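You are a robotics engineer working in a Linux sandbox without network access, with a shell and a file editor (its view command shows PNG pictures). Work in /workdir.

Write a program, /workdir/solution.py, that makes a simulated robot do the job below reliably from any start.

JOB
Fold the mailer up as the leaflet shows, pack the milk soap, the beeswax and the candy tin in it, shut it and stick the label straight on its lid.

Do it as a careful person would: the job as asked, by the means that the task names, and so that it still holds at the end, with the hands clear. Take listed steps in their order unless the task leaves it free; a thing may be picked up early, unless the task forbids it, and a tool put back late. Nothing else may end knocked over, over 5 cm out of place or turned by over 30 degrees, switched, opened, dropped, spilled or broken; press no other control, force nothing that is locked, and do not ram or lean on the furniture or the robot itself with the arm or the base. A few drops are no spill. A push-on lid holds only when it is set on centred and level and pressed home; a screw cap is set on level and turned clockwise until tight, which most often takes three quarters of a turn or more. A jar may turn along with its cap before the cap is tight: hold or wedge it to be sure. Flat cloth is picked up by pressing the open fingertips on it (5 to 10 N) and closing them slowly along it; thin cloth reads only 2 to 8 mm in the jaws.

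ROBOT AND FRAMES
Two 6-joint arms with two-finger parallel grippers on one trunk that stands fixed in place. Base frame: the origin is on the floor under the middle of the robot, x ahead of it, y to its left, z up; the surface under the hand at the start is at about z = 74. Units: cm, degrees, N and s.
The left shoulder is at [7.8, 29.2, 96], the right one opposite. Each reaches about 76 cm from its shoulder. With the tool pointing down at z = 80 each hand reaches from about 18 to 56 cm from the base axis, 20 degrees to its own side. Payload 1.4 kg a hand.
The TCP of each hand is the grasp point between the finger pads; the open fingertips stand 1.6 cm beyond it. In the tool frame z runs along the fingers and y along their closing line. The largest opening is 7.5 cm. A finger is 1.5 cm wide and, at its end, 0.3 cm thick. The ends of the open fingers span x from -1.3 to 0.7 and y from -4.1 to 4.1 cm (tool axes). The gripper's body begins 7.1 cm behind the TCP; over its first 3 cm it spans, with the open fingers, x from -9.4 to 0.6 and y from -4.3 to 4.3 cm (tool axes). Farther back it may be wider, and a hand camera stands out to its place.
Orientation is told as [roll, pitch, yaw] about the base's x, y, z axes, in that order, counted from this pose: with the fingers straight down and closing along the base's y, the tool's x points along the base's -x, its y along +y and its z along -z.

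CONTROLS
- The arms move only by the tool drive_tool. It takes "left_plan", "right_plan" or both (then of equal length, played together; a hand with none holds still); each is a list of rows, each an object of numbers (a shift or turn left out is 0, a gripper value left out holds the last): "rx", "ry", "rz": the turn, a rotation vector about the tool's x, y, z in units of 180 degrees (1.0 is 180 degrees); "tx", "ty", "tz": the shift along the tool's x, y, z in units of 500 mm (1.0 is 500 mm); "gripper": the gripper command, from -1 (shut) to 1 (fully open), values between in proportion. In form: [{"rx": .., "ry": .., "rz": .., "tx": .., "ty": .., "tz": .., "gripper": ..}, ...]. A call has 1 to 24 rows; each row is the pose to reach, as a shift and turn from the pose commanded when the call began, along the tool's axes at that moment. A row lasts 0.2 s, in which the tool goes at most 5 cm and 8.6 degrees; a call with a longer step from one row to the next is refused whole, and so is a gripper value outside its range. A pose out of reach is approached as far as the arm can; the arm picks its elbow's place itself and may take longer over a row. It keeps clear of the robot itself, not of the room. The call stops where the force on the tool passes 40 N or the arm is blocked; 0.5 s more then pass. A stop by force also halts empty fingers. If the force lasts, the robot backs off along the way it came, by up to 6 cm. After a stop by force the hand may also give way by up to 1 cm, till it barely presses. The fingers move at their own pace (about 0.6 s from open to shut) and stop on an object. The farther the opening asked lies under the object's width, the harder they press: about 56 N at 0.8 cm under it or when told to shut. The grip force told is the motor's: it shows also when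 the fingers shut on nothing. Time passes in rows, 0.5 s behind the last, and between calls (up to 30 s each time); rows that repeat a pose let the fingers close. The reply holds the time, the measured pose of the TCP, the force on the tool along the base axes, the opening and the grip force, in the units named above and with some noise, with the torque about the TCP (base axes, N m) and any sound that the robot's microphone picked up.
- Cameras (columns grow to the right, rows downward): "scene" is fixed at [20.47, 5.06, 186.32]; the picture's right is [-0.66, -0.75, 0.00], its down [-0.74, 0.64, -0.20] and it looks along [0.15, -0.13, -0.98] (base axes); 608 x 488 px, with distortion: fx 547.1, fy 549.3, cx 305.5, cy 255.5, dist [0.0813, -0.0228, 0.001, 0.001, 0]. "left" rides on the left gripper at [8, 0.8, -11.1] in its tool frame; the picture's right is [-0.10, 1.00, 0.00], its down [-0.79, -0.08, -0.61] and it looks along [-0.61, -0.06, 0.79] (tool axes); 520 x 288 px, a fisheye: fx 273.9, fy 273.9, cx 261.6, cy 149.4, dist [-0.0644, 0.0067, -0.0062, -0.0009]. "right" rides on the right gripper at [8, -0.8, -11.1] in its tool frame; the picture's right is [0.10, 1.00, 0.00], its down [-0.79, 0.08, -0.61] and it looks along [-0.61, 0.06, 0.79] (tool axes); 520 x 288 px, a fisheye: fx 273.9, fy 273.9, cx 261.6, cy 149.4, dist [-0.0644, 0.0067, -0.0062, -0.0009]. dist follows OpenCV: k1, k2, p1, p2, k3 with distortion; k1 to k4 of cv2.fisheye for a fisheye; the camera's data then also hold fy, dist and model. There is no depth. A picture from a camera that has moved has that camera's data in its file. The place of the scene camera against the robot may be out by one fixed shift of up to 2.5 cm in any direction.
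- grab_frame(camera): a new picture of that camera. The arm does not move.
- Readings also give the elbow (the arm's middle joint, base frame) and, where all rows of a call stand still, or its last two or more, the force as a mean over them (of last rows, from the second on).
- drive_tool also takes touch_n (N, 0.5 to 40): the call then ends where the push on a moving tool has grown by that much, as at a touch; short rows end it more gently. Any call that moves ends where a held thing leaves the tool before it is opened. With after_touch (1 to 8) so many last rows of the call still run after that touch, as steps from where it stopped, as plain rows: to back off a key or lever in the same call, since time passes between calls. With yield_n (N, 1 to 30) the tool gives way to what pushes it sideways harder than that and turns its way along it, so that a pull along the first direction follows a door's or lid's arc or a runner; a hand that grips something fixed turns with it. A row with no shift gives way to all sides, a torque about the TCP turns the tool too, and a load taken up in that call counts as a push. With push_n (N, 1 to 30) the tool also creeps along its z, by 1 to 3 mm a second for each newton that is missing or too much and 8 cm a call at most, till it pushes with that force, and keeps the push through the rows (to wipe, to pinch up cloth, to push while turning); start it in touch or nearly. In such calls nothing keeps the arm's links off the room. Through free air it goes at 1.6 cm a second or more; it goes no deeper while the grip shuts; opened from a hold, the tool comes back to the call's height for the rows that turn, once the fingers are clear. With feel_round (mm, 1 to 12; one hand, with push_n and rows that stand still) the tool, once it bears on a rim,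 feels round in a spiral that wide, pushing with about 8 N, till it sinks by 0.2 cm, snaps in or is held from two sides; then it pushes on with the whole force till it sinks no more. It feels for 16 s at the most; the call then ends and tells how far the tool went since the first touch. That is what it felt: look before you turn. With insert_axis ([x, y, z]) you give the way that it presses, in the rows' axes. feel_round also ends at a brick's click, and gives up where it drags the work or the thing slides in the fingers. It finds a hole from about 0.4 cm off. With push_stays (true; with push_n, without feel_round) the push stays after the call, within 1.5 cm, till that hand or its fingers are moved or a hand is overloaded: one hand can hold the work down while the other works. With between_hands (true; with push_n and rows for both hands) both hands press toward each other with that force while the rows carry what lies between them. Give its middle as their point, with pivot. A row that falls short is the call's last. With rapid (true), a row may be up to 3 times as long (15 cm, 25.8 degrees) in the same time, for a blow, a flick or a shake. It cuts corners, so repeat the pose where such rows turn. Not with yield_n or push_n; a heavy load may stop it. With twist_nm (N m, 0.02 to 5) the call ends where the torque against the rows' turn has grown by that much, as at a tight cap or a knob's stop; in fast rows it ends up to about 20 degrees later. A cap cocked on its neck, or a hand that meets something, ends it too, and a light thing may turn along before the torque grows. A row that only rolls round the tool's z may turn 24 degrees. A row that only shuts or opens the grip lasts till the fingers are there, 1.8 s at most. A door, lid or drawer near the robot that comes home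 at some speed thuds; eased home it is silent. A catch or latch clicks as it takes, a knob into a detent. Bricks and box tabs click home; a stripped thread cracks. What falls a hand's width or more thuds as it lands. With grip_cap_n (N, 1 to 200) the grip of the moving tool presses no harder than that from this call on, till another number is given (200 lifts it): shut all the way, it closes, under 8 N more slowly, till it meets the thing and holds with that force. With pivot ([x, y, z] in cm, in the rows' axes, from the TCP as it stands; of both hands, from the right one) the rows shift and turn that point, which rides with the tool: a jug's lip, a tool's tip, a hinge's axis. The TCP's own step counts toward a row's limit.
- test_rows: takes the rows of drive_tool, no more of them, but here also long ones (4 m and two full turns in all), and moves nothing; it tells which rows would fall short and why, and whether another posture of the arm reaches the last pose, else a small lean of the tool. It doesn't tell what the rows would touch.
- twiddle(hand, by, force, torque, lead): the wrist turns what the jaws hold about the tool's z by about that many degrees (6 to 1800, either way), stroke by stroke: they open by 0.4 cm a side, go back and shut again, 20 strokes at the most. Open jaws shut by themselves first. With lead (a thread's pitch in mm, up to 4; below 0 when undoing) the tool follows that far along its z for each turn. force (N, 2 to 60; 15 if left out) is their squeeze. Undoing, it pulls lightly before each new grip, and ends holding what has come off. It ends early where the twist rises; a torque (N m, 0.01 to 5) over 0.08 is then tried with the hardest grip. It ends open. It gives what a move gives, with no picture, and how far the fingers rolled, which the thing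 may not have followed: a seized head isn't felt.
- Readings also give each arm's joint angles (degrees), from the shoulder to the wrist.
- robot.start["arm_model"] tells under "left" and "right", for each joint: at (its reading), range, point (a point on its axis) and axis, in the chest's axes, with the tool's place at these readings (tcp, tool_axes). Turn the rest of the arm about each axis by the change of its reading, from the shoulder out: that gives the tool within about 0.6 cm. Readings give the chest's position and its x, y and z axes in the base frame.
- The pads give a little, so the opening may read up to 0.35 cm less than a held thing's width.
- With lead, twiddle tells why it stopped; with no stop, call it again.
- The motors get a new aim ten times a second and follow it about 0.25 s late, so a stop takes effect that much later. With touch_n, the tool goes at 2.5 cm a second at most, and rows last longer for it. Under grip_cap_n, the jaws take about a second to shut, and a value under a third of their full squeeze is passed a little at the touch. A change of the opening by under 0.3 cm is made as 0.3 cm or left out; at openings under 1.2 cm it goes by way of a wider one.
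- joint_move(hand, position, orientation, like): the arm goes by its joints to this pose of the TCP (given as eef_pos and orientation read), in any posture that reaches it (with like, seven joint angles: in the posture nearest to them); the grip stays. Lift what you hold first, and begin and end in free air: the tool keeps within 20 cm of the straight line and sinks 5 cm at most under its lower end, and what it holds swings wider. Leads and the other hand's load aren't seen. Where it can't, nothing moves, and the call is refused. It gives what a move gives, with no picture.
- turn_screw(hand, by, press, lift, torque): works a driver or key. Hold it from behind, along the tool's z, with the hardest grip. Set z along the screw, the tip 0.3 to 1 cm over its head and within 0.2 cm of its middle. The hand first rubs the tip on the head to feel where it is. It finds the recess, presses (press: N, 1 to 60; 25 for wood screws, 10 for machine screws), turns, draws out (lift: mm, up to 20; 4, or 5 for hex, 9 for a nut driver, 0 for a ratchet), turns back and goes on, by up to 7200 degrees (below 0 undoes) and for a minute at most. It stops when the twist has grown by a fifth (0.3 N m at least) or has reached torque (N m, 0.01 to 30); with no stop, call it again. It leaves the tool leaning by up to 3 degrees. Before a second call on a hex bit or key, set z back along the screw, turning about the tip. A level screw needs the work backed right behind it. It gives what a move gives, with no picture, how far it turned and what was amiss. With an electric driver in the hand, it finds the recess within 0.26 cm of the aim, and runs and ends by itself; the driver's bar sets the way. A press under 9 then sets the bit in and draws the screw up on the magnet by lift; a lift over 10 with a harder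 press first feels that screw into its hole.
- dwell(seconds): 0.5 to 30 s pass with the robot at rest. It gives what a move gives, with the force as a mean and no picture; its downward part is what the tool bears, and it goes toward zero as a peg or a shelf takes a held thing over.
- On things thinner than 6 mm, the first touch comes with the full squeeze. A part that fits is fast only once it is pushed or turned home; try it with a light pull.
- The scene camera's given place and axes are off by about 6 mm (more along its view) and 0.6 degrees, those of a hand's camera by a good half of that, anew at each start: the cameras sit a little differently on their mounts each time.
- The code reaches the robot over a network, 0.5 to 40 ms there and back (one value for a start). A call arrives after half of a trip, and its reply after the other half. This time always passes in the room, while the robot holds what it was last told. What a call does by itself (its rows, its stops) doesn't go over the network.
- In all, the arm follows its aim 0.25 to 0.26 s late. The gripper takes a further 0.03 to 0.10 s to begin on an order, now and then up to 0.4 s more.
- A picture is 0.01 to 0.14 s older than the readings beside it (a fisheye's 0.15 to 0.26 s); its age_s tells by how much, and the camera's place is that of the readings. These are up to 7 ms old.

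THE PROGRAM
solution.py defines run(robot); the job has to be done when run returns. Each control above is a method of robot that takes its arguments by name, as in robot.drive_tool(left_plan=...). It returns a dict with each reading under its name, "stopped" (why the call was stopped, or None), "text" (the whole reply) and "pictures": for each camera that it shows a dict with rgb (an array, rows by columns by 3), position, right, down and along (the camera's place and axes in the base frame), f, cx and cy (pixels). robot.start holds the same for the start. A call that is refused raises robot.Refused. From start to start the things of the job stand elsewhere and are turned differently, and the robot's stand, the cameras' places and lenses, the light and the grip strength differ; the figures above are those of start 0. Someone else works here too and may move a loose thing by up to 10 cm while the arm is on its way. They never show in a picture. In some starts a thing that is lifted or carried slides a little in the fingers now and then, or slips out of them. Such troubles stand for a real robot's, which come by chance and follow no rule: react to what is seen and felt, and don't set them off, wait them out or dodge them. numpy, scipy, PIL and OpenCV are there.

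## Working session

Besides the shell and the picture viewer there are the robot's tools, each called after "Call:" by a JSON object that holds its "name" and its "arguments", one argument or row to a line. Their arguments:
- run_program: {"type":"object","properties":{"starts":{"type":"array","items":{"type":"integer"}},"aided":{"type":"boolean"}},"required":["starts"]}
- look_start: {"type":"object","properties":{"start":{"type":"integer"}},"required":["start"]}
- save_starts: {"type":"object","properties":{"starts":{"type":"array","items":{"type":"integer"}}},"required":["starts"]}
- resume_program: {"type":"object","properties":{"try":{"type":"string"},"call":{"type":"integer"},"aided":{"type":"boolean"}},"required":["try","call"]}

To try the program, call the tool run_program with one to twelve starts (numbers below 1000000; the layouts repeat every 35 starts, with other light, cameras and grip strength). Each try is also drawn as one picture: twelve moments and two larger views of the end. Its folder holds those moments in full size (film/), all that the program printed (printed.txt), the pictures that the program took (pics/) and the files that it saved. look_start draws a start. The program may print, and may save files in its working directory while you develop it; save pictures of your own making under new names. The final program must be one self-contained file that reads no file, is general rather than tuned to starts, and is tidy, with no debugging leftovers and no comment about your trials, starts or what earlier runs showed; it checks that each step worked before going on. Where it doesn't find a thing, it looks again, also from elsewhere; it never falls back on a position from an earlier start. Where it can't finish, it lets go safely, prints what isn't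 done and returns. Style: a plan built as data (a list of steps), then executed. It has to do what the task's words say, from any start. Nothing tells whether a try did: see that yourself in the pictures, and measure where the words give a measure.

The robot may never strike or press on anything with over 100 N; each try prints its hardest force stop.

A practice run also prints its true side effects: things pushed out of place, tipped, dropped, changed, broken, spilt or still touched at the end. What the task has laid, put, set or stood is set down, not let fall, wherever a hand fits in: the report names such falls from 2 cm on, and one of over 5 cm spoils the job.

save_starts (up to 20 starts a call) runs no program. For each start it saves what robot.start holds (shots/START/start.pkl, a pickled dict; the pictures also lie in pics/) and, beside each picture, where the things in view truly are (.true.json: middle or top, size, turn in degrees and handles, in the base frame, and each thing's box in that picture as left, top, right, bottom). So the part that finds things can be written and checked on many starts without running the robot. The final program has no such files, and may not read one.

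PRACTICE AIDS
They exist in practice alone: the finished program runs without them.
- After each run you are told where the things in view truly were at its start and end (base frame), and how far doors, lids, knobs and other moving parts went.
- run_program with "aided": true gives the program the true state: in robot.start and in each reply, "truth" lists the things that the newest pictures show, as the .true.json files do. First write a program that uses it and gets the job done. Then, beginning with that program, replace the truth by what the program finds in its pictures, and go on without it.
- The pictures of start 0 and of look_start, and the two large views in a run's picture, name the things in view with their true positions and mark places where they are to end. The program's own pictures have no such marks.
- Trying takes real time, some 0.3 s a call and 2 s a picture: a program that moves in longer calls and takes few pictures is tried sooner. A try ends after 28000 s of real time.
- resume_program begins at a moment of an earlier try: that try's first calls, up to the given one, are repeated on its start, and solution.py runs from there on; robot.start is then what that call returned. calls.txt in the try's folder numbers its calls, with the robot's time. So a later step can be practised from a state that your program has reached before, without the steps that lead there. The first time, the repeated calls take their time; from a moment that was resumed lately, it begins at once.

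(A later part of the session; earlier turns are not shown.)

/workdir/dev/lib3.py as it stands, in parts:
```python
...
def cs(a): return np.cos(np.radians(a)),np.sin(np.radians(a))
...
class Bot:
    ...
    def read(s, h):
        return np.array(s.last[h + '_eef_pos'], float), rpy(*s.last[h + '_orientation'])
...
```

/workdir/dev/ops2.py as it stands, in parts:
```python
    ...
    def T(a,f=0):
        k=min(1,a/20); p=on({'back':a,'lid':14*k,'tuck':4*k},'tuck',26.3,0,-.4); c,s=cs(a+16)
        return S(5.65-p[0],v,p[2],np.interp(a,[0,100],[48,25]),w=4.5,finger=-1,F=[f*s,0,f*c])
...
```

```bash
cd /workdir; cat dev/lib3.py; cat dev/ops4.py; cat dev/e27.py; cat dev/mk.sh
```

```text
import time, json, pickle
from collections import namedtuple
import numpy as np, cv2
from scipy.spatial.transform import Rotation as Rot
np.set_printoptions(precision=2, suppress=True, linewidth=200)
R0 = np.diag([-1.0, 1.0, -1.0])
DRY=False; HANDS=('left','right'); OTHER={'left':'right','right':'left'}
def rpy(r, p, y):
    return Rot.from_euler('xyz', [r, p, y], degrees=True).as_matrix() @ R0
def unit(v):
    v = np.asarray(v, float); return v / np.linalg.norm(v)
def rv(w): return Rot.from_rotvec(np.radians(np.asarray(w,float))).as_matrix()
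def lg(R): return np.degrees(Rot.from_matrix(R).as_rotvec())
def cs(a): return np.cos(np.radians(a)),np.sin(np.radians(a))
TIP=np.array([0,0,1.6]); KJ=np.array([80,80,80,10,10,10.]); FR=np.array([.3,.6,.35,.3,.4,.35]); Z3=np.zeros(3); UP=np.array([0,0,1.])
Goal=namedtuple('Goal','p R w F off')
def rebase(g,off): return g._replace(p=g.p+g.R@(off-g.off),off=off)
def mix(a,b,f): return Goal(a.p+(b.p-a.p)*f,a.R@rv(lg(a.R.T@b.R)*f),a.w+(b.w-a.w)*f,a.F+(b.F-a.F)*f,a.off+(b.off-a.off)*f)
class Side:
    """u = the way a hand works, v = across it toward the robot, z up"""
    def __init__(s,o,u,v=None):
        u=unit(u); n=np.cross(UP,u); s.det=np.sign(n@(v if v is not None else [-1,0,0])); s.o=np.array(o,float); s.B=np.c_[u,n*s.det,UP]
    def __call__(s,u,v,z,tilt=0,lean=0,yaw=0,spin=0,w=0,F=Z3,finger=0,x=0):
        R=rv([0,0,yaw])@rv([0,-tilt,0])@rv([-lean,0,0])@rv([0,0,spin])@np.array([[0,1,0],[1,0,0],[0,0,-1.]])
        return Goal(s.o+s.B@[u,v,z],s.B@R*[1,s.det,1],w,s.B@np.asarray(F,float),np.array([x,finger*w/2*s.det,0]))
class Bot:
    def __init__(s, robot, cal, M):
        s.r = robot; s.last = robot.start; s.cmd = {}; s.cal=cal; s.M=M; s.aimed={}; s.lag={}; s.qd={}
        s.arm={h:Arm(AM[h]) for h in HANDS}; s.ang={k:0 for k in PANELS}; s.things={}; s.fails=0; s.synced=False; s.free=(); s.trace={h:[] for h in HANDS}
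        for h in HANDS: s.reset(h)
    def reset(s,h):
        s.cmd[h]=s.read(h); s.aimed[h]=Goal(*s.wpose(h),s.aimed[h].w if h in s.aimed else s.last[h+'_grip_width'],Z3,Z3); s.lag[h]=np.zeros(6); s.qd[h]=s.q(h)
    def read(s, h):
        return np.array(s.last[h + '_eef_pos'], float), rpy(*s.last[h + '_orientation'])
    def q(s,h): return s.arm[h].ik(*s.read(h),np.array(s.last[h+'_joint angles'])[s.arm[h].idx])[0]
    def wpose(s,h):
        A=s.arm[h]; x=s.cal[h]; p,R,pts,_=A.fk(s.q(h)+x[:6])
        W=rv([x[15],x[16],0]); p=W@(p-pts[0])+pts[0]+x[12:15]; R=W@R
        return p+R@TIP,R
    def joints(s,h,p,R,q):
        A=s.arm[h]; x=s.cal[h]; p=p-R@TIP
        W=rv([x[15],x[16],0]); p=W.T@(p-x[12:15]-A.pt[0])+A.pt[0]; R=W.T@R
        lim=A.lim.copy(); A.lim=lim+x[:6,None]; q2,e=A.ik(p,R,q+x[:6]); A.lim=lim
        if e>0.3: print('UNREACHABLE',h,round(e,1),q2)
        if e>2 and not DRY: raise SystemExit
        return q2-x[:6]
    def go(s, step=4.0, turn=6.5, hold=0, opts={}, **goal):
        goal={h:(w if isinstance(w,list) else [w]) for h,w in goal.items()}
        paths={h:[] for h in goal}; cur={h:s.aimed[h] for h in goal}
        for k in range(len(next(iter(goal.values())))):
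            seg={h:(cur[h] if cur[h].w!=w[k].w else rebase(cur[h],w[k].off),w[k]) for h,w in goal.items()}
            n=max(int(np.ceil(max(1,np.linalg.norm(b.p-a.p)/step,np.linalg.norm(lg(a.R.T@b.R))/turn,np.linalg.norm(b.F-a.F)/4,abs(a.w-b.w)/2))) for a,b in seg.values())
            for h,(a,b) in seg.items(): paths[h]+=[mix(a,b,i/n) for i in range(1,n+1)]; cur[h]=b
        rp={}
        for h,P in paths.items():
            A=s.arm[h]; rp[h]=[]; q0=s.qd[h]
            for g in P+[P[-1]]*hold:
                q=s.joints(h,g.p-g.R@g.off,g.R,q0); s.lag[h]=np.clip(s.lag[h]+3*(q-q0),-FR,FR); q0=q
                pp,RR,pts,ax=A.fk(q); tau=np.cross(ax,(pp+RR@(TIP+g.off)-pts)/100)@g.F
                rp[h].append((*A.fk(q+s.lag[h]+np.degrees(tau/KJ))[:2],g.w,q))
            s.aimed[h]=P[-1]; s.qd[h]=q
        fine={h:[] for h in rp}; prev={h:s.cmd[h] for h in rp}
        for k in range(len(next(iter(rp.values())))):
            n=max(int(np.ceil(max(1,np.linalg.norm(P[k][0]-prev[h][0])/4.8,np.linalg.norm(lg(prev[h][1].T@P[k][1]))/8.3))) for h,P in rp.items())
            for h,P in rp.items():
                (p0,Ra),(p,R,w,q)=prev[h][:2],P[k]; s.trace[h]+=[(q,w)]*n; fine[h]+=[(p0+(p-p0)*i/n,Ra@rv(lg(Ra.T@R)*i/n),w) for i in range(1,n+1)]; prev[h]=P[k]
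        return s.play(fine, opts)
    def rows(s, h, poses):
        p0, Ra = s.cmd[h]; out = []
        for p, R, w in poses:
            v=np.r_[Ra.T @ (p - p0) / 50, lg(Ra.T @ R)/180, np.clip(w/3.75-1,-1,1)]
            out.append(dict(zip(('tx','ty','tz','rx','ry','rz','gripper'),map(float,v))))
        return out
    def play(s, paths, opts={}):
        n = len(next(iter(paths.values())))
        for i in range(0, n, 24):
            a = {h + '_plan': s.rows(h, P[i:i + 24]) for h, P in paths.items()}
            s.last = s.r.drive_tool(**a, **opts)
            for h, P in paths.items(): s.cmd[h] = P[i:i + 24][-1][:2]
            extra=[l for l in s.last['text'].split('\n') if not l.startswith(('time','left_','right_','chest','left joints','right joints','stops so far'))]
            if extra: print('  >>',extra)
            if s.last['stopped'] or any('short' in l for l in extra):
                for h in HANDS: s.reset(h)
                s.fails+=1
                if s.fails>2: raise SystemExit
                break
        return s.last
    def do(s,h,*goals,**k): return s.go(**{h:list(goals)},**k)
    def raise_(s,h,dz,**k):
        g=s.aimed[h]; s.do(h,*([g._replace(F=Z3)] if g.F.any() else []),g._replace(p=g.p+UP*dz,F=Z3),**k)
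    def show(s, h, tag=''):
        L = s.last; p,R=s.wpose(h); c,Q=s.M; g=s.aimed[h]; p=p+R@g.off
        print(tag, h[0], 'at', (Q.T@(p-c)).round(1),'err',(Q.T@(p-g.p)).round(1), 'F', (Q.T@L[h + '_contact_force']).round(0), 'w', L[h + '_grip_width'],end=' '); s.truth()
    def truth(s,r=None,pr=True):
        o=''
        for t in (r or s.last).get('truth',[]):
            s.things[t['name']]=t
            if t['name']=='mailer': o='M %s %s t%s'%(t['centre'],t['yaw']+90,t['tilt'])
            elif 'now' in t: s.ang[TN[t['name'][7:]]]=t['now']
        if pr: print('|',o,' '.join('%s %.0f'%(k,v) for k,v in sorted(s.ang.items()) if abs(v)>1.5))
    def exp(s,*free,**ang):
        s.free=free
        if DRY: s.ang.update(ang)
    def sync(s):
        if DRY and s.synced: return
        s.synced=True
        s.truth(pr=False)
        if 'mailer' in s.things: m=s.things['mailer']; s.M=(np.r_[m['centre'][:2],74.],rv([0,0,m['yaw']+90]))
    def look(s, *cs):
        for c in cs: r = s.r.grab_frame(camera=c); s.truth(r,False)
        return r
    def parked(s,h): return Goal(np.array([27,42 if h=='left' else -42,96.]),R0,s.aimed[h].w,Z3,Z3)
    def park(s,*hs): s.go(**{h:s.parked(h) for h in hs or HANDS})
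    def side(s,x,y,ux,uy):
        c,Q=s.M; return Side(c+Q@[x,y,0],Q@[ux,uy,0])
    def home(s,*hs):
        for h in hs or HANDS:
            g=s.parked(h); q=s.joints(h,g.p,g.R,np.array([-10,0,90,88,90,0.])); p,R=s.arm[h].fk(q)[:2]
            s.last=s.r.joint_move(hand=h,position=list(map(float,p)),orientation=list(map(float,Rot.from_matrix(R@R0).as_euler('xyz',degrees=True))))
            s.cmd[h]=(p,R); s.aimed[h]=g; s.lag[h]=np.zeros(6); s.qd[h]=q
def along(frame,p,axis,cam,w=0,F=Z3,finger=None,x=0):
    Q,t=frame; z=unit(Q@axis); c=Q@cam; c=unit(c-c@z*z); R=np.c_[c,np.cross(z,c),z]
    return Goal(Q@p+t,R,w,Q@np.asarray(F,float),np.array([x,0 if finger is None else np.sign(R[:,1]@Q@finger)*w/2,0]))
def pframe(M,name,**ang):
    R,t=placed(ang)[name]; return M[1]@R,M[1]@t+M[0]
def wingpose(M,h,phi,lam,w=0,out=0,psi=50,s=6.3,d=3.9,back=85,F=Z3):
    sg=1 if h=='left' else -1; n='wingL' if sg>0 else 'wingR'; c,si=cs(psi); ax=np.array([-c,-sg*si,0])
    return along(pframe(M,n,back=back,lid=lam+90-back,**{n:phi}),np.array([12.13+s,sg*(8.2+d),0])-ax*out,ax,[-si,sg*c,0],w)._replace(F=np.asarray(F,float))
def tops(b,h,fs=(6,14,24)):
    sg=1 if h=='left' else -1; S=b.side(0,9.33*sg,0,-sg); n='L' if sg>0 else 'R'; G=lambda z,f=0:S(.35,.5,z,0,8,spin=90,F=[0,0,-f])
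    b.exp(); b.do(h,S(-4,4,14,0,8,spin=90),G(8)); b.exp('top'+n,'in'+n,'out'+n,'fe'+n,'be'+n); b.do(h,G(6.9),step=.4)
    for f in fs: b.do(h,G(6.9,f),hold=2); b.show(h,'top %d'%f)
    b.do(h,G(6.9),G(9),S(-4,4,14,0,8,spin=90)); b.truth()
ITEMS={'milk soap':(7.2,4.6,2.),'beeswax':(7.8,3.,1.7),'candy tin':(4.9,4.9,1.8)}
def pack(b,name,y,y2=None,h='left',lean=30,cap=15):
    P=b.side(.35,0,0,1)
    def st(tag):
        t=b.things.get(name); print(tag,t and (t['centre'],t['yaw'],t['tilt']),b.last[h+'_grip_width'],b.last[h+'_gripper_force'])
    for n in range(3):
        t=b.things.get(name) or dict(centre={'m':[35.7,35],'b':[56.2,25],'c':[59.3,37]}[name[0]],yaw=-5); L,W,H=ITEMS[name]; c=np.r_[t['centre'][:2],74]; home=unit(np.array([6,30,74])-c)
        a=home if L==W else np.array([*cs(t['yaw']),0]); a=a*np.sign(a@home); S=Side(c,np.cross(a,UP),a); b.fails=0
        b.exp(); b.do(h,S(0,0,9,0,lean,w=W+2.4),S(0,0,2.8,0,lean,w=W+2.4)); b.do(h,S(0,0,.8,0,lean,w=W+2.4),step=.8)
        b.do(h,S(0,0,.8,0,lean),hold=5,opts=dict(grip_cap_n=cap+10*n)); b.look(h); b.show(h,'grip'); st('grip')
        b.do(h,S(0,0,2.5,0,lean),step=.8); b.truth(pr=False); st('lift')
        if not b.fails: b.do(h,S(0,0,9.6,0,lean),step=2.5); b.look(h); st('high')
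        G=lambda y,z,w=0,v=0:P(y,v,z,0,lean,w=w)
        if not b.fails: b.do(h,G(16,9.6,v=2),G(y,9.6,v=1.5),G(y,8),step=3); b.truth(pr=False); st('over')
        if not b.fails: break
        b.park(h); b.look('scene')
    else: raise SystemExit
    b.do(h,G(y,3),step=1.5); b.do(h,G(y,1.05),step=.6,hold=2); b.show(h,'down'); st('down')
    b.do(h,G(y,1.,W+.7),hold=3); b.do(h,G(y,3.3,W+.7),step=1.2)
    if y2:
        k=np.sign(y); b.do(h,G(y,3.4),G(y-k*(W/2+1.5),3.4,v=0),hold=1); b.do(h,G(y-k*(W/2+1.5),1.1,v=0),G(y2-k*(W/2+.35),1.1,v=0),G(y2-k*(W/2+1),1.1,v=0),step=.7)
    g=b.aimed[h]; b.do(h,g._replace(p=g.p+b.M[1]@[-1,0,9]),G(16,11,g.w,v=3)); b.look('scene'); b.sync(); b.truth()
    if name in b.things: t=b.things[name]; print(name,b.M[1].T@(t['centre']-b.M[0]),t['yaw'],t['tilt'])
def wings(b,lam=42,psi=35,back=85):
    W=lambda *a,**k:{h:wingpose(b.M,h,*a,psi=psi,back=back,**k) for h in HANDS}
    def both(*P,**k): b.go(**{h:[p[h] for p in P] for h in HANDS},**k)
    b.exp(); both(W(0,-2,3.5,d=14),W(0,-5,3.5,d=9)); b.exp('wingL','wingR','lid','tuck'); both(W(0,-5,3.5),step=1.2); both(W(0,-5),hold=3,opts=dict(grip_cap_n=200)); b.show('left','wing'); b.show('right')
    for P in ([(15,-5),(30,-4),(45,-2)],[(60,1),(75,5),(88,10),(97,16)],[(97,24),(96,30)],[(94,36),(92,lam)]):
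        both(*[W(*p) for p in P],turn=5,hold=1); b.show('left','%d %d'%P[-1]); b.show('right')
    b.exp('wingL','wingR',wingL=90,wingR=90,lid=lam+90-back); return W
def tuckpose(b,lam,tau,r,f=0,off=0,w=None,lean=10,back=85,v=0,tilt=28,gap=0):
    A=dict(back=back,lid=lam+90-back,tuck=tau); p=on(A,'tuck',23.12+r,0,-.14-off); R,t=placed(A)['lid']; n=-R[:,2]; c,s=cs(lean)
    if w is None: w=float(np.clip((n@(R@[20,0,-.14]+t-p)+gap)/max(n@[c,0,s],1e-3),0,7.5)) if tau>52 else 6
    S=b.side(0,0,0,1); c,s=cs(lam+tau+15); R=rv([0,-lean,0])@rv([tilt,0,0])@np.array([[0,-1,0],[-1,0,0],[0,0,-1.]]); Q=b.M[1]
    return Goal(b.M[0]+Q@(p+[0,v,0]),Q@R,w,Q@[-f*c,0,-f*s],np.array([0,w/2,0]))
def stoppose(M,p,f=0,az=35,el=27):
    c,s=cs(az); ce,se=cs(el); return along((M[1],M[0]),np.array(p,float),[c*ce,-s*ce,-se],[-s,-c,0],F=[0,0,-f])
def shut(b,lam=42):
    W=wings(b,lam,back=89); T=lambda *a,**k:tuckpose(b,*a,back=90,**k); both=lambda P,**k:b.go(**P,**k)
    b.do('right',W(92,lam,1.4)['right'],hold=2); b.do('right',W(92,lam,1.4,4.5)['right'],step=1.5); g=b.aimed['right']; b.show('right','out'); b.sync(); P=lambda *a,**k:stoppose(b.M,*a,**k)
    b.do('right',g._replace(p=g.p+b.M[1]@[0,-8,0]),T(lam,0,5,off=2,v=-12,w=2,tilt=45),T(lam,0,5,off=2,v=-2,w=2,tilt=45)); b.exp('wingL','tuck'); b.do('right',T(lam,0,5,off=.5,v=-2,w=2,tilt=45),step=1); b.show('right','over')
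    b.do('left',W(92,lam,1.4)['left'],hold=2); b.do('left',W(92,lam,1.4,4.5)['left'],step=1.5); b.show('left','out')
    b.exp('tuck'); b.do('left',P([-6,12.5,9.5],az=40)); b.exp('tuck','wingL','front','topL','inL','outL','feL')
    b.do('left',P([-5.6,9,8.2]),P([-4.3,7.2,7.5]),P([-3.5,6.9,6.4]),P([-3.5,6.9,6.4],12),step=.6); b.show('left','stop'); b.look('left','scene')
    if b.ang['wingL']<80 and not DRY: raise SystemExit
    for Q in ([(42,0,5.1,1),(46,8,5.1,2)],[(46,22,5,3)],[(46,36,4.9,3)],[(46,50,4.8,3)],[(46,65,4.6,3)],[(46,80,4.4,3)],[(46,95,4.2,2)],[(46,112,4,2)]):
        b.exp('back','tuck','lid',tuck=Q[-1][1],lid=Q[-1][0])
        b.do('right',*[T(*p,lean=np.interp(p[1],[80,124],[10,20]),tilt=np.interp(p[1],[0,60],[40,25])) for p in Q],step=.7,hold=1); b.show('right','%d %d'%Q[-1][:2])
    b.show('left'); b.exp('wingL','front','topL','inL','outL','feL'); b.do('left',P([-3.6,6.9,6.4]),P([-4.6,7.6,7.3]),P([-5.4,9.8,8.2]),P([-4,15,10],az=30,el=35),step=1); b.truth()
    for la,ta in ((49,124),(56,124),(62,122),(68,118)):
        b.exp('back','tuck','lid','front',tuck=ta,lid=la); b.do('right',T(la,ta,4,2,lean=max(20,la+ta/2-92),tilt=25),step=.6,hold=1); b.show('right','%d %d'%(la,ta))
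    b.look('right'); g=b.aimed['right']; b.do('right',g._replace(w=6.5,F=Z3,off=np.array([0,g.w/2+.5,0])),hold=3); b.truth(); b.raise_('right',6); b.truth(); b.park('left'); b.sync()
    S=b.side(0,0,0,1); G=lambda z,f=0:S(0,3.8,z,10,10,w=5,F=[0,0,-f])
    b.do('right',G(14),G(11.5)); b.exp('back','tuck','lid','front','wingL','wingR',tuck=90,lid=90); b.do('right',G(9,2),step=.7); b.truth(); b.do('right',G(6.8,6),step=.5,hold=2); b.show('right','press'); b.do('right',G(6.8,18),hold=10); b.show('right','press')
    b.do('right',G(6.8),G(12)); b.truth()
def tuckgrip(M,h,lam,tau,psi=80,br=1,w=0,out=0,r=3.3,y=6.2,back=90):
    sg=1 if h=='left' else -1; c,s=cs(psi); ax=np.array([-c,-sg*s,0])
    return along(pframe(M,'tuck',back=back,lid=lam+90-back,tuck=tau),np.array([23.12+r,sg*y,0])-ax*out,ax,br*np.array([s,-sg*c,0]),w)
def run(robot):
    b=Bot(robot,CAL,M0); b.home(); b.look('scene'); b.sync(); b.truth(); b.exp(front=90,back=89,**{k+n:90 for k in ('fe','be','out','top','in') for n in 'LR'})
    shut(b); b.park(); b.look('scene'); b.truth(); b.last=robot.dwell(seconds=3); b.truth()
cd /workdir/dev; cat lib3.py kin.py card.py s28.py ops.py ops2.py ops3.py ops4.py $1.py > ../solution.py; shift; python3 dry.py 28 "$@" > dry.txt 2>&1; head -40 dry.txt
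```

```bash
cd /workdir; ls; ls -d tries/* 2>/dev/null | tail -5; f=$(find . -path '*042*' -name printed.txt); echo $f; cat $f | cut -c1-260; cat dev/card.py dev/kin.py dev/s28.py dev/geo.py
```

```text
dev
pics
runs
shots
solution.py
start0
./runs/042_start28/printed.txt
| M [43.9, 2.3, 74.1] 0.0 t0 inL 91 inR 91 outL 90 outR 90 topL 88 topR 88
wing l at [ 6.5 11.9 13. ] err [ 0.2 -0.2  0.1] F [-3.  0.  0.] w 0.22 | M [43.8, 2.3, 74.4] 0.0 t2 inL 91 inR 91 lid -2 outL 90 outR 90 topL 88 topR 88
 r at [  6.5 -12.   12.8] err [ 0.2  0.1 -0.1] F [-1. -1.  2.] w 0.22 | M [43.8, 2.3, 74.4] 0.0 t2 inL 91 inR 91 lid -2 outL 90 outR 90 topL 88 topR 88
45 -2 l at [ 3.4 10.8 13.2] err [ 0.2 -0.2  0.2] F [2. 1. 2.] w 0.22 | M [44.1, 2.2, 74.2] 1.0 t0 inL 91 inR 91 outL 90 outR 90 topL 88 topR 88 wingL 44 wingR 46
 r at [  3.3 -10.9  12.8] err [ 0.1  0.  -0.2] F [ 2. -0. -1.] w 0.22 | M [44.1, 2.2, 74.2] 1.0 t0 inL 91 inR 91 outL 90 outR 90 topL 88 topR 88 wingL 44 wingR 46
97 16 l at [ 0.5  7.6 11.9] err [ 0.1 -0.1  0.3] F [0. 0. 1.] w 0.22 | M [44.1, 2.3, 74.2] 0.0 t1 inL 91 inR 91 lid 14 outL 90 outR 90 topL 88 topR 88 wingL 96 wingR 96
 r at [ 0.  -7.8 11.5] err [-0.3 -0.1 -0.1] F [ 0. -0.  2.] w 0.22 | M [44.1, 2.3, 74.2] 0.0 t1 inL 91 inR 91 lid 14 outL 90 outR 90 topL 88 topR 88 wingL 96 wingR 96
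96 30 l at [-0.5  7.7 10.6] err [ 0.2 -0.1  0.4] F [ 1. -1.  3.] w 0.22 | M [44.4, 2.4, 74.3] -1.0 t1 inL 91 inR 91 lid 27 outL 90 outR 90 topL 88 topR 88 wingL 95 wingR 95
 r at [-0.9 -7.8 10.1] err [-0.1 -0.   0. ] F [1. 0. 0.] w 0.22 | M [44.4, 2.4, 74.3] -1.0 t1 inL 91 inR 91 lid 27 outL 90 outR 90 topL 88 topR 88 wingL 95 wingR 95
92 42 l at [-1.3  8.   9.1] err [ 0.1 -0.   0.4] F [ 1. -0.  3.] w 0.22 | M [44.4, 2.4, 74.3] 0.0 t1 front 90 inL 91 inR 91 lid 39 outL 90 outR 90 topL 88 topR 88 wingL 91 wingR 91
 r at [-1.4 -8.1  8.8] err [-0.  -0.   0.1] F [0. 1. 1.] w 0.22 | M [44.4, 2.4, 74.3] 0.0 t1 front 90 inL 91 inR 91 lid 39 outL 90 outR 90 topL 88 topR 88 wingL 91 wingR 91
out r at [-5.6 -7.9  9.7] err [ 0.1  0.1 -0. ] F [ 3.  1. -2.] w 1.4 | M [44.4, 2.4, 74.3] 0.0 t1 front 90 inL 91 inR 91 lid 39 outL 90 outR 90 topL 88 topR 88 wingL 91 wingR 88
over r at [-4.5 -1.8 19. ] err [0.  0.2 0. ] F [3. 1. 1.] w 2.02 | M [44.4, 2.4, 74.3] 0.0 t1 back 91 front 90 inL 91 inR 91 lid 39 outL 90 outR 90 topL 88 topR 88 wingL 91 wingR 88
out l at [-5.7  8.1 10. ] err [0.  0.1 0.3] F [ 1. -0. -2.] w 1.4 | M [44.0, 2.2, 74.2] -2.0 t1 back 91 front 90 inL 91 inR 91 lid 37 outL 90 outR 90 topL 88 topR 88 wingL 87 wingR 88
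stop l at [-3.6  7.3  6.1] err [-0.1  0.4 -0.3] F [-5.  2. 17.] w 0.0 | M [43.6, 1.9, 74.1] -5.0 t0 back 91 front 90 inL 89 inR 91 lid 36 outL 90 outR 90 topL 91 topR 88 wingL 88 wingR 87
46 8 r at [-6.3 -0.1 17.2] err [ 0.  -0.1 -0.1] F [3. 1. 1.] w 5.96 | M [43.6, 1.9, 74.1] -5.0 t0 back 91 front 90 inL 88 inR 91 lid 45 outL 90 outR 90 topL 92 topR 88 tuck 4 wingL 89 wingR 88
46 22 r at [-6.5 -0.1 16.5] err [ 0.4 -0.1  0.3] F [ 0. -0.  3.] w 5.96 | M [43.6, 1.9, 74.1] -5.0 t0 back 91 front 90 inL 86 inR 91 lid 46 outL 90 outR 90 topL 94 topR 88 tuck 9 wingL 89 wingR 88
46 36 r at [-5.8  0.1 16. ] err [1.3 0.1 0.9] F [-1. -2.  4.] w 5.94 | M [43.6, 1.9, 74.1] -5.0 t0 back 91 front 90 inL 86 inR 91 lid 46 outL 90 outR 90 topL 94 topR 88 tuck 10 wingL 89 wingR 88
46 50 r at [-4.6  0.3 15.3] err [2.4 0.3 1.5] F [-0. -2.  4.] w 5.94 | M [43.6, 1.9, 74.1] -5.0 t0 back 91 front 90 inL 86 inR 91 lid 46 outL 90 outR 90 topL 94 topR 88 tuck 7 wingL 89 wingR 88
46 65 r at [-3.9  0.5 14.9] err [2.7 0.5 2.1] F [-0. -2.  4.] w 5.21 | M [43.6, 1.9, 74.1] -5.0 t0 back 91 front 90 inL 86 inR 91 lid 46 outL 90 outR 90 topL 94 topR 88 tuck 4 wingL 89 wingR 88
46 80 r at [-3.1  0.5 14.3] err [2.8 0.5 2.5] F [-3. -3.  6.] w 5.49 | M [43.6, 1.9, 74.1] -5.0 t0 back 91 front 90 inL 86 inR 91 lid 47 outL 90 outR 90 topL 94 topR 88 tuck 2 wingL 89 wingR 88
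46 95 r at [-3.1  0.6 14.3] err [1.9 0.6 3.2] F [-1. -2.  9.] w 5.1 | M [43.6, 1.9, 74.1] -5.0 t0 back 91 front 90 inL 86 inR 91 lid 47 outL 90 outR 90 topL 94 topR 88 wingL 89 wingR 88
46 112 r at [-1.6  0.8 13.2] err [2.3 0.8 2.6] F [-0.  0.  1.] w 4.48 | M [43.6, 1.9, 74.1] -5.0 t0 back 91 front 90 inL 86 inR 91 lid 46 outL 90 outR 90 topL 94 topR 88 wingL 89 wingR 88
 l at [-3.7  7.1  6.1] err [-0.2  0.2 -0.3] F [-3.  2. 14.] w 0.0 | M [43.6, 1.9, 74.1] -5.0 t0 back 91 front 90 inL 86 inR 91 lid 46 outL 90 outR 90 topL 94 topR 88 wingL 89 wingR 88
| M [43.3, 2.0, 74.1] -4.0 t0 back 91 front 90 inL 86 inR 91 lid 45 outL 90 outR 90 topL 93 topR 88 wingL 88 wingR 88
49 124 r at [-0.8  0.7 12.5] err [2.5 0.7 2.7] F [1. 1. 2.] w 4.17 | M [43.3, 2.0, 74.1] -4.0 t0 back 91 front 90 inL 86 inR 91 lid 44 outL 90 outR 90 topL 93 topR 88 wingL 88 wingR 88
56 124 r at [-0.8  0.8 11.5] err [2.8 0.8 2.8] F [2. 1. 2.] w 4.17 | M [43.3, 2.0, 74.1] -4.0 t0 back 91 front 90 inL 86 inR 91 lid 50 outL 90 outR 90 topL 93 topR 88 wingL 88 wingR 88
62 122 r at [-1.   0.9 10.8] err [2.9 0.9 3. ] F [2. 1. 3.] w 4.17 | M [43.3, 2.0, 74.1] -4.0 t0 back 91 front 90 inL 86 inR 91 lid 55 outL 90 outR 90 topL 93 topR 88 wingL 88 wingR 88
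68 118 r at [-1.3  1.  10.2] err [2.9 1.  3.4] F [2. 0. 3.] w 4.45 | M [43.3, 2.0, 74.1] -4.0 t0 back 91 front 90 inL 86 inR 91 lid 61 outL 90 outR 90 topL 93 topR 88 wingL 88 wingR 88
| M [42.5, 2.2, 74.1] -5.0 t0 back 91 front 90 inL 86 inR 91 lid 70 outL 90 outR 90 topL 93 topR 88 wingL 89 wingR 89
| M [39.9, 0.8, 74.1] -1.0 t0 back 91 front 90 inL 86 inR 91 lid 49 outL 90 outR 90 topL 93 topR 88 wingL 88 wingR 88
| M [34.1, 1.5, 74.1] -14.0 t0 back 91 front 90 inL 86 inR 91 lid 54 outL 90 outR 90 topL 93 topR 88 wingL 88 wingR 88
press r at [-3.8 -0.2  7.2] err [-0.  -0.2  0.4] F [-0. -1. 11.] w 4.98 | M [34.1, 1.5, 74.1] -14.0 t0 back 91 front 90 inL 86 inR 91 lid 88 outL 90 outR 90 topL 93 topR 88 wingL 89 wingR 89
press r at [-3.8 -0.4  7.1] err [ 0.  -0.4  0.3] F [-0. -1. 23.] w 4.96 | M [34.1, 1.5, 74.1] -14.0 t0 back 91 front 90 inL 86 inR 91 lid 88 outL 90 outR 90 topL 93 topR 88 wingL 89 wingR 89
| M [34.1, 1.5, 74.1] -14.0 t0 back 91 front 90 inL 86 inR 91 lid 68 outL 90 outR 90 topL 93 topR 88 wingL 89 wingR 89
| M [34.1, 1.5, 74.1] -14.0 t0 back 91 feR 90 front 90 inL 86 inR 91 lid 68 outL 90 outR 90 topL 93 topR 88 wingL 89 wingR 89
| M [34.1, 1.5, 74.1] -14.0 t0 back 91 feR 90 front 90 inL 86 inR 91 lid 68 outL 90 outR 90 topL 93 topR 88 wingL 89 wingR 89
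# panels of the blank: name -> (parent, hinge point, hinge axis, polygon), all in the flat mailer frame
def _panels():
    P={'base':(None,None,None,[(-5.65,-9.33),(5.65,-9.33),(5.65,9.33),(-5.65,9.33)]),
       'front':('base',(-5.65,0),(0,1),[(-12.1,-9.1),(-5.65,-9.1),(-5.65,9.1),(-12.1,9.1)]),
       'back':('base',(5.65,0),(0,-1),[(5.65,-9.1),(12.13,-9.1),(12.13,9.1),(5.65,9.1)]),
       'lid':('back',(12.13,0),(0,-1),[(12.13,-8.3),(23.12,-8.2),(23.12,8.2),(12.13,8.3)]),
       'tuck':('lid',(23.12,0),(0,-1),[(23.12,-7.75),(27,-7.75),(28.45,-7.2),(29,-5.8),(29,5.8),(28.45,7.2),(27,7.75),(23.12,7.75)])}
    ear=[(5.95,9.0),(11.8,9.0),(11.8,11.9),(10.45,14.3),(6.3,14.3),(5.95,13.95)]
    for n,s in (('L',1),('R',-1)):
        m=lambda pts,k=1:[(x*k,y*s) for x,y in pts]
        P['fe'+n]=('front',(0,9.0*s),(s,0),m(ear,-1)); P['be'+n]=('back',(0,9.0*s),(s,0),m(ear))
        P['out'+n]=('base',(0,9.33*s),(s,0),m([(-5.75,9.33),(5.75,9.33),(5.75,15.83),(-5.75,15.83)]))
        P['top'+n]=('out'+n,(0,15.83*s),(s,0),m([(-5.35,15.83),(5.35,15.83),(5.35,16.52),(-5.35,16.52)]))
        P['in'+n]=('top'+n,(0,16.52*s),(s,0),m([(-5.35,16.52),(5.35,16.52),(5.15,22.8),(4.15,22.8),(4.1,23.05),(1.9,23.05),(1.85,22.8),(-1.85,22.8),(-1.9,23.05),(-4.1,23.05),(-4.15,22.8),(-5.15,22.8)]))
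        P['wing'+n]=('lid',(0,8.2*s),(s,0),m([(12.45,8.2),(22.4,8.2),(20.5,13.85),(17.2,13.85),(15.6,13.0),(14.2,11.75),(13.0,10.1)]))
    return P
PANELS=_panels()
def placed(ang):
    T={}
    for n,(par,c,a,_) in PANELS.items():
        if par is None: T[n]=(np.eye(3),np.array([0,0,.14])); continue
        R,t=T[par]; Q=rv(np.array([*a,0.])*ang.get(n,0)); c=np.array([*c,0.]); T[n]=(R@Q,t+R@(c-Q@c))
    return T
def on(ang,n,x,y,z=0):
    R,t=placed(ang)[n]; return R@[x,y,z]+t
TN={'front wall':'front','back wall':'back','lid':'lid','tuck flap':'tuck'}
for s,k in (('left','L'),('right','R')):
    for a,b_ in (('front ear','fe'),('back ear','be'),('outer wall','out'),('wall top','top'),('inner wall','in'),('lid wing','wing')): TN[s+' '+a]=b_+k
class Arm:
    def __init__(s, m):
        idx = [0, 1, 3, 4, 5, 6]; s.idx = idx
        s.at = np.array(m['at'])[idx]; s.lim = np.array(m['range'])[idx]
        s.pt = np.array(m['point'])[idx] + [0, 0, 96.0]; s.ax = np.array(m['axis'])[idx]
        s.ax /= np.linalg.norm(s.ax, axis=1)[:, None]
        s.p = np.array(m['tcp']) + [0, 0, 96.0]; s.R = Rot.from_matrix(np.array(m['tool_axes']).T).as_matrix()
        s.K = [np.cross(np.eye(3), a) for a in s.ax]
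    def fk(s, q):
        R = np.eye(3); t = np.zeros(3); pts = []; axs = []
        for a, K, c, d in zip(s.ax, s.K, s.pt, np.radians(np.asarray(q) - s.at)):
            pts.append(R @ c + t); axs.append(R @ a)
            Q = np.eye(3) + np.sin(d) * K + (1 - np.cos(d)) * K @ K
            t = t + R @ (c - Q @ c); R = R @ Q
        return R @ s.p + t, R @ s.R, np.array(pts), np.array(axs)
    def ik(s, p, R, q=None):
        q = np.array(s.at if q is None else q, float)
        for _ in range(60):
            p1, R1, pts, axs = s.fk(q)
            e = np.r_[p - p1, 15 * Rot.from_matrix(R @ R1.T).as_rotvec()]
            if np.linalg.norm(e) < 0.005: break
            J = np.r_[np.cross(axs, p1 - pts).T, 15 * axs.T]
            d = np.degrees(np.linalg.solve(J.T @ J + 0.5 * np.eye(6), J.T @ e))
            q = np.clip(q + d * min(1, 25 / np.abs(d).max()), s.lim[:, 0], s.lim[:, 1])
        return q, np.linalg.norm(e)
    def margin(s, q):
        return min((q - s.lim[:, 0]).min(), (s.lim[:, 1] - q).min())
AM={'left': {'at': [-43.12, 23.4, 0.0, 81.58, 74.35, 90.5, -42.86], 'range': [[-148.0, 173.0], [-88.0, 118.0], [0.0, 0.0], [2.0, 175.0], [-88.0, 88.0], [2.0, 178.0], [-118.0, 118.0]], 'point': [[6.0, 30.0, -4.09], [7.46, 31.37, 0.0], [7.46, 31.37, 0.0], [15.11, 38.53, 24.23], [33.52, 55.77, 23.69], [36.47, 58.53, 16.34], [33.59, 55.88, 12.76]], 'axis': [[0.0, 0.0, -1.0], [-0.6836, 0.7299, 0.0], [0.0, 0.0, 0.0], [-0.6836, 0.7299, 0.0], [-0.6836, 0.7299, 0.0], [0.7298, 0.6835, 0.0118], [-0.0026, -0.0145, 0.9999]], 'slides': [False, False, False, False, False, False, False], 'tcp': [29.23, 56.05, -0.35], 'tool_axes': [[-1.0, -0.0047, -0.0026], [-0.0047, 0.9999, 0.0145], [0.0026, 0.0145, -0.9999]]}, 'right': {'at': [-25.93, 5.64, 0.0, 104.34, 69.65, 90.63, -25.57], 'range':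 [[-148.0, 173.0], [-88.0, 118.0], [0.0, 0.0], [2.0, 175.0], [-88.0, 88.0], [2.0, 178.0], [-118.0, 118.0]], 'point': [[6.0, -30.0, -4.09], [7.8, -30.87, 0.0], [7.8, -30.87, 0.0], [10.13, -32.01, 26.27], [32.69, -42.97, 23.54], [36.28, -44.72, 16.16], [32.73, -43.04, 12.61]], 'axis': [[0.0, 0.0, 1.0], [0.4373, 0.8993, 0.0], [0.0, 0.0, 0.0], [0.4373, 0.8993, 0.0], [0.4373, 0.8993, 0.0], [-0.8993, 0.4373, -0.0063], [0.0009, -0.0126, -0.9999]], 'slides': [False, False, False, False, False, False, False], 'tcp': [28.34, -43.18, -0.5], 'tool_axes': [[-1.0, 0.0062, -0.0009], [0.0063, 0.9999, -0.0126], [0.0009, -0.0126, -0.9999]]}}
CAL={'left':np.array([0.67,1.05,0.12,-1.94,0.47,1.,-0.29,-0.29,0.15,-0.5,0.12,0.03,-0.28,0.37,0.02,-0.28,-0.91]),
'right':np.array([-0.56,-0.34,0.98,-4.77,-1.01,-2.89,0.19,-0.25,-0.07,0.17,0.,0.04,-1.93,0.34,0.02,-0.05,-0.53])}
M0=(np.array([38.9,-1.3,74.0]),rv([0,0,-9]))
CAPS=[(0,[0,.1,1.2],[0,1.6,-6],.45),(0,[0,.1,1.2],[-5.8,.8,-3.8],.45),(0,[-5.8,.8,-3.8],[-8.7,1.2,-5.5],.6),(0,[-8.3,1.,-6.3],[0,1.,-6.3],1.),
 (1,[-4.45,0,-10.5],[-4.45,0,-14],3.),(1,[-8,-3.3,-8.5],[-8,3.3,-8.5],1.2),(1,[-1,-3.3,-8.5],[-1,3.3,-8.5],1.2),(1,[0,0,-12],[8,.8,-12.5],1.),(1,[8.7,.8,-12],[8.7,.8,-11.9],2.),
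 (2,[0,0,0],[0,0,1],3.),(3,[2,0,0],[7,0,0],3.2),(3,[0,-2.5,7.4],[0,2.5,7.4],2.8),(4,[0,0,0],[0,0,25],2.7)]
CF=np.array([c[0] for c in CAPS]); CX=np.array([c[1:3] for c in CAPS],float); CR=np.array([c[3] for c in CAPS]); CR=np.r_[CR,CR[:4]]
def capsules(A,h,q,w):
    p,R,pts,ax=A.fk(q); sg=1 if h=='left' else -1; y=ax[3]; a=ax[4]*sg; z=R[:,2]; c=p+R@[-4.45,0,-16.63]; f=unit(pts[3]-pts[2])
    O=np.array([p,p,c,c,pts[2]]); T=R*[1,sg,1]
    F=np.array([T,T,np.c_[a,np.cross(z,a),z],np.c_[a,y,np.cross(a,y)],np.c_[np.cross(y,f),y,f]])
    X=CX.copy(); X[:4,:,1]+=w/2; X=np.r_[X,X[:4]*[1,-1,1]]; k=np.r_[CF,CF[:4]]
    return np.einsum('kij,kej->kei',F[k],X)+O[k,None]
def segd(A,B):
    p,d1=A[...,0,:],A[...,1,:]-A[...,0,:]; q,d2=B[...,0,:],B[...,1,:]-B[...,0,:]; r=p-q
    dot=lambda a,b:(a*b).sum(-1)
    a,e,f,c,b=dot(d1,d1)+1e-9,dot(d2,d2)+1e-9,dot(d2,r),dot(d1,r),dot(d1,d2)
    s=np.clip((b*f-c*e)/(a*e-b*b+1e-9),0,1); t=np.clip((b*s+f)/e,0,1); s=np.clip((b*t-c)/a,0,1)
    return np.linalg.norm(r+d1*s[...,None]-d2*t[...,None],axis=-1)
def gap(A,B): return (segd(A[:,None],B[None])-CR[:,None]-CR[None])
```

```bash
cd /workdir; python3 - <<'E'
s=open('dev/ops4.py').read()
s=s.replace("c,s=cs(lam+tau+15); R=","c,s=cs(lam+tau); R=")
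s=s.replace("([(42,0,5.1,1),(46,8,5.1,2)],[(46,22,5,3)],[(46,36,4.9,3)],[(46,50,4.8,3)],[(46,65,4.6,3)],[(46,80,4.4,3)],[(46,95,4.2,2)],[(46,112,4,2)])","([(42,0,5.1,1),(46,8,5.1,3.5)],[(46,22,5.1,5.5)],[(46,36,5.1,6)],[(46,50,5,6.5)],[(46,65,4.9,6.5)],[(46,80,4.7,6)],[(46,95,4.5,5)],[(46,112,4.2,4)])")
s=s.replace("T(la,ta,4,2,lean","T(la,ta,4.2,2,lean")
open('dev/ops4.py','w').write(s)
E
MD=44.3,2,1 sh dev/mk.sh e27; cat dev/dry.py
```

```text
5 shut:357/wings:347/both:344 gap 0.5; j5-j5
6 shut:357/wings:347/both:344 gap 0.7; j5-j5
8 shut:358 r.back>tuck 0.3
dry ok, unreachable rows 0 time 71.1 calls 37
import sys,pickle,numpy as np,cv2,inspect
src=open('/workdir/solution.py').read(); G={}; exec(src,G); [exec(open('/workdir/dev/'+n+'.py').read(),G) for n in ('geo','card','viz')]; IMS=[]; SHOW=[int(a) for a in sys.argv[2:]]
rv,lg,rpy,Rot,R0=G['rv'],G['lg'],G['rpy'],G['Rot'],G['R0']
import os; MD=eval(os.environ.get('MD','None'))
AN=eval(os.environ.get('AN','{}')); CR=G['CR']
def grid(pl):
    pl=np.array(pl,np.float32); g=[(x,y) for x in np.arange(-13,30,1.) for y in np.arange(-23,24,1.) if cv2.pointPolygonTest(pl,(x,y),False)>0]
    for a,b in zip(pl,np.roll(pl,1,0)): g+=list(np.linspace(a,b,int(np.linalg.norm(a-b))+2))
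    return np.c_[np.array(g),np.zeros(len(g))]
GR={n:grid(p[3]) for n,p in G['PANELS'].items() if n!='base'}
NAMES='fin slant back bar motor bodyS bodyC brk cam wr j5 j4 fore fin slant back bar'.split()
def where():
    return '/'.join('%s:%d'%(f.function,f.lineno) for f in inspect.stack(0)[::-1] if f.filename=='<string>' and f.function not in ('run','go','do','play','<lambda>'))
class Fake:
    class Refused(Exception): pass
    def __init__(s,st):
        s.start=st; s.L=dict(st); s.L['truth']=[dict(name='mailer',centre=[MD[0],MD[1],74.1],yaw=MD[2]-90,tilt=0)] if MD else []; s.arm={h:G['Arm'](st['arm_model'][h]) for h in('left','right')}; s.n=0
        s.P={h:(np.array(st[h+'_eef_pos']),rpy(*st[h+'_orientation'])) for h in s.arm}; s.said=set()
    def drive_tool(s,**a):
        L=dict(s.L); n=max(len(a.get(h+'_plan',[])) for h in s.arm); P0=dict(s.P); s.n+=1; worst=dict(gap=99,body=99,margin=99,table=99,feeder=99); who=None; b=BOT[0]
        T=G['placed'](b.ang); PT={k:(g@T[k][0].T+T[k][1]) for k,g in GR.items()}; PT={k:p@b.M[1].T+b.M[0] for k,p in PT.items() if p[:,2].max()>1}; card={}
        for i in range(n):
            C={}
            for h,A in s.arm.items():
                q=np.array(L[h+'_joint angles'])[A.idx]
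                if h+'_plan' in a:
                    p0,Ra=P0[h]; r={**dict.fromkeys(('tx','ty','tz','rx','ry','rz'),0),**a[h+'_plan'][i]}
                    p=p0+Ra@[r['tx'],r['ty'],r['tz']]*50; R=Ra@rv(np.array([r['rx'],r['ry'],r['rz']])*180); q,e=A.ik(p,R,q)
                    if np.linalg.norm(p-s.P[h][0])>5 or np.linalg.norm(lg(R.T@s.P[h][1]))>8.6: print('call',s.n,'STEP TOO LONG',h)
                    if 'gripper' in r: L[h+'_grip_width']=3.75*(r['gripper']+1)
                    s.P[h]=(p,R); L[h+'_eef_pos']=list(p); L[h+'_orientation']=list(Rot.from_matrix(R@R0).as_euler('xyz',degrees=True)); L[h+'_joint angles']=list(np.insert(q,2,0))
                    worst['margin']=min(worst['margin'],A.margin(q))
                    qd,wd=b.trace[h].pop(0) if b.trace[h] else (b.qd[h],3); c=G['capsules'](A,h,qd+G['CAL'][h][:6],wd)+G['CAL'][h][12:15]
                    worst['table']=min(worst['table'],(c[4:13,:,2]-74-CR[4:13,None]).min())
                    P=(c[:,:1]+(c[:,1:]-c[:,:1])*np.linspace(0,1,9)[:,None]-[59.4,-30.2,77.7])@rv([0,0,-74]); worst['feeder']=min(worst['feeder'],(np.linalg.norm(np.maximum(abs(P)-[6,6,3.8],0),axis=-1)-CR[:,None]).min())
                    for k,p in PT.items():
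                        d=c[:,1]-c[:,0]; t=np.clip(((p[:,None]-c[:,0])*d).sum(-1)/((d*d).sum(-1)+1e-9),0,1); e=(np.linalg.norm(p[:,None]-c[:,0]-t[...,None]*d,axis=-1)-CR).min(0)-.14
                        if k in b.free: continue
                        j=e.argmin()
                        if e[j]<.3: card[h[0],k]=min(card.get((h[0],k),(9,)),(round(float(e[j]),1),NAMES[j]))
                c=C[h]=G['capsules'](A,h,q,L[h+'_grip_width'])
                worst['body']=min(worst['body'],(np.maximum(c[...,0]-16.6,c[...,2]-86)-CR[:,None]).min())
            g=G['gap'](C['left'],C['right'])
            if g.min()<worst['gap']: worst['gap']=g.min(); who=np.unravel_index(g.argmin(),g.shape)
        o=['%s %.1f'%(k,v) for (k,v),m in zip(worst.items(),(1,1,2,.3,1.5)) if v<m]
        if worst['gap']<1: o.append(NAMES[who[0]]+'-'+NAMES[who[1]])
        o+=['%s.%s>%s %.1f'%(h,v[1],k,v[0]) for (h,k),v in card.items()]
        if o: print(s.n,where(),'; '.join(o))
        if s.n in SHOW: IMS.append(G['draw']({h:G['capsules'](s.arm[h],h,b.qd[h]+G['CAL'][h][:6],b.aimed[h].w)+G['CAL'][h][12:15] for h in s.arm},{**b.ang,**AN.get(s.n,{})},b.M,title=str(s.n)))
        L['time']=round(L['time']+n*.2+.5,1); L['text']='time'; s.L=L; return L
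    def joint_move(s,hand,position,orientation):
        L=dict(s.L); h=hand; s.P[h]=(np.array(position),rpy(*orientation)); L[h+'_eef_pos']=position; L[h+'_orientation']=orientation; L[h+'_joint angles']=list(np.insert(s.arm[h].ik(*s.P[h])[0],2,0)); s.L=L; return L
    def grab_frame(s,camera): return s.L
    def dwell(s,seconds): return s.L
seen=[0]; BOT=[]; _i=G['Bot'].__init__
def _j(s,*a): _i(s,*a); BOT.append(s)
G['Bot'].__init__=_j; G['Bot'].save=lambda s,n:None
def pr(*a,**k):
    if a and a[0]=='UNREACHABLE':
        seen[0]+=1
        if seen[0]%6==1: print(f.n+1,where(),*a)
G['print']=pr; G['DRY']=True
f=Fake(pickle.load(open(f'/workdir/shots/{sys.argv[1]}/start.pkl','rb'))); G['run'](f); print('dry ok, unreachable rows',seen[0],'time',f.L['time'],'calls',f.n)
if IMS: G['cv2'].imwrite('/workdir/dev/v.jpg',np.vstack(IMS))
```

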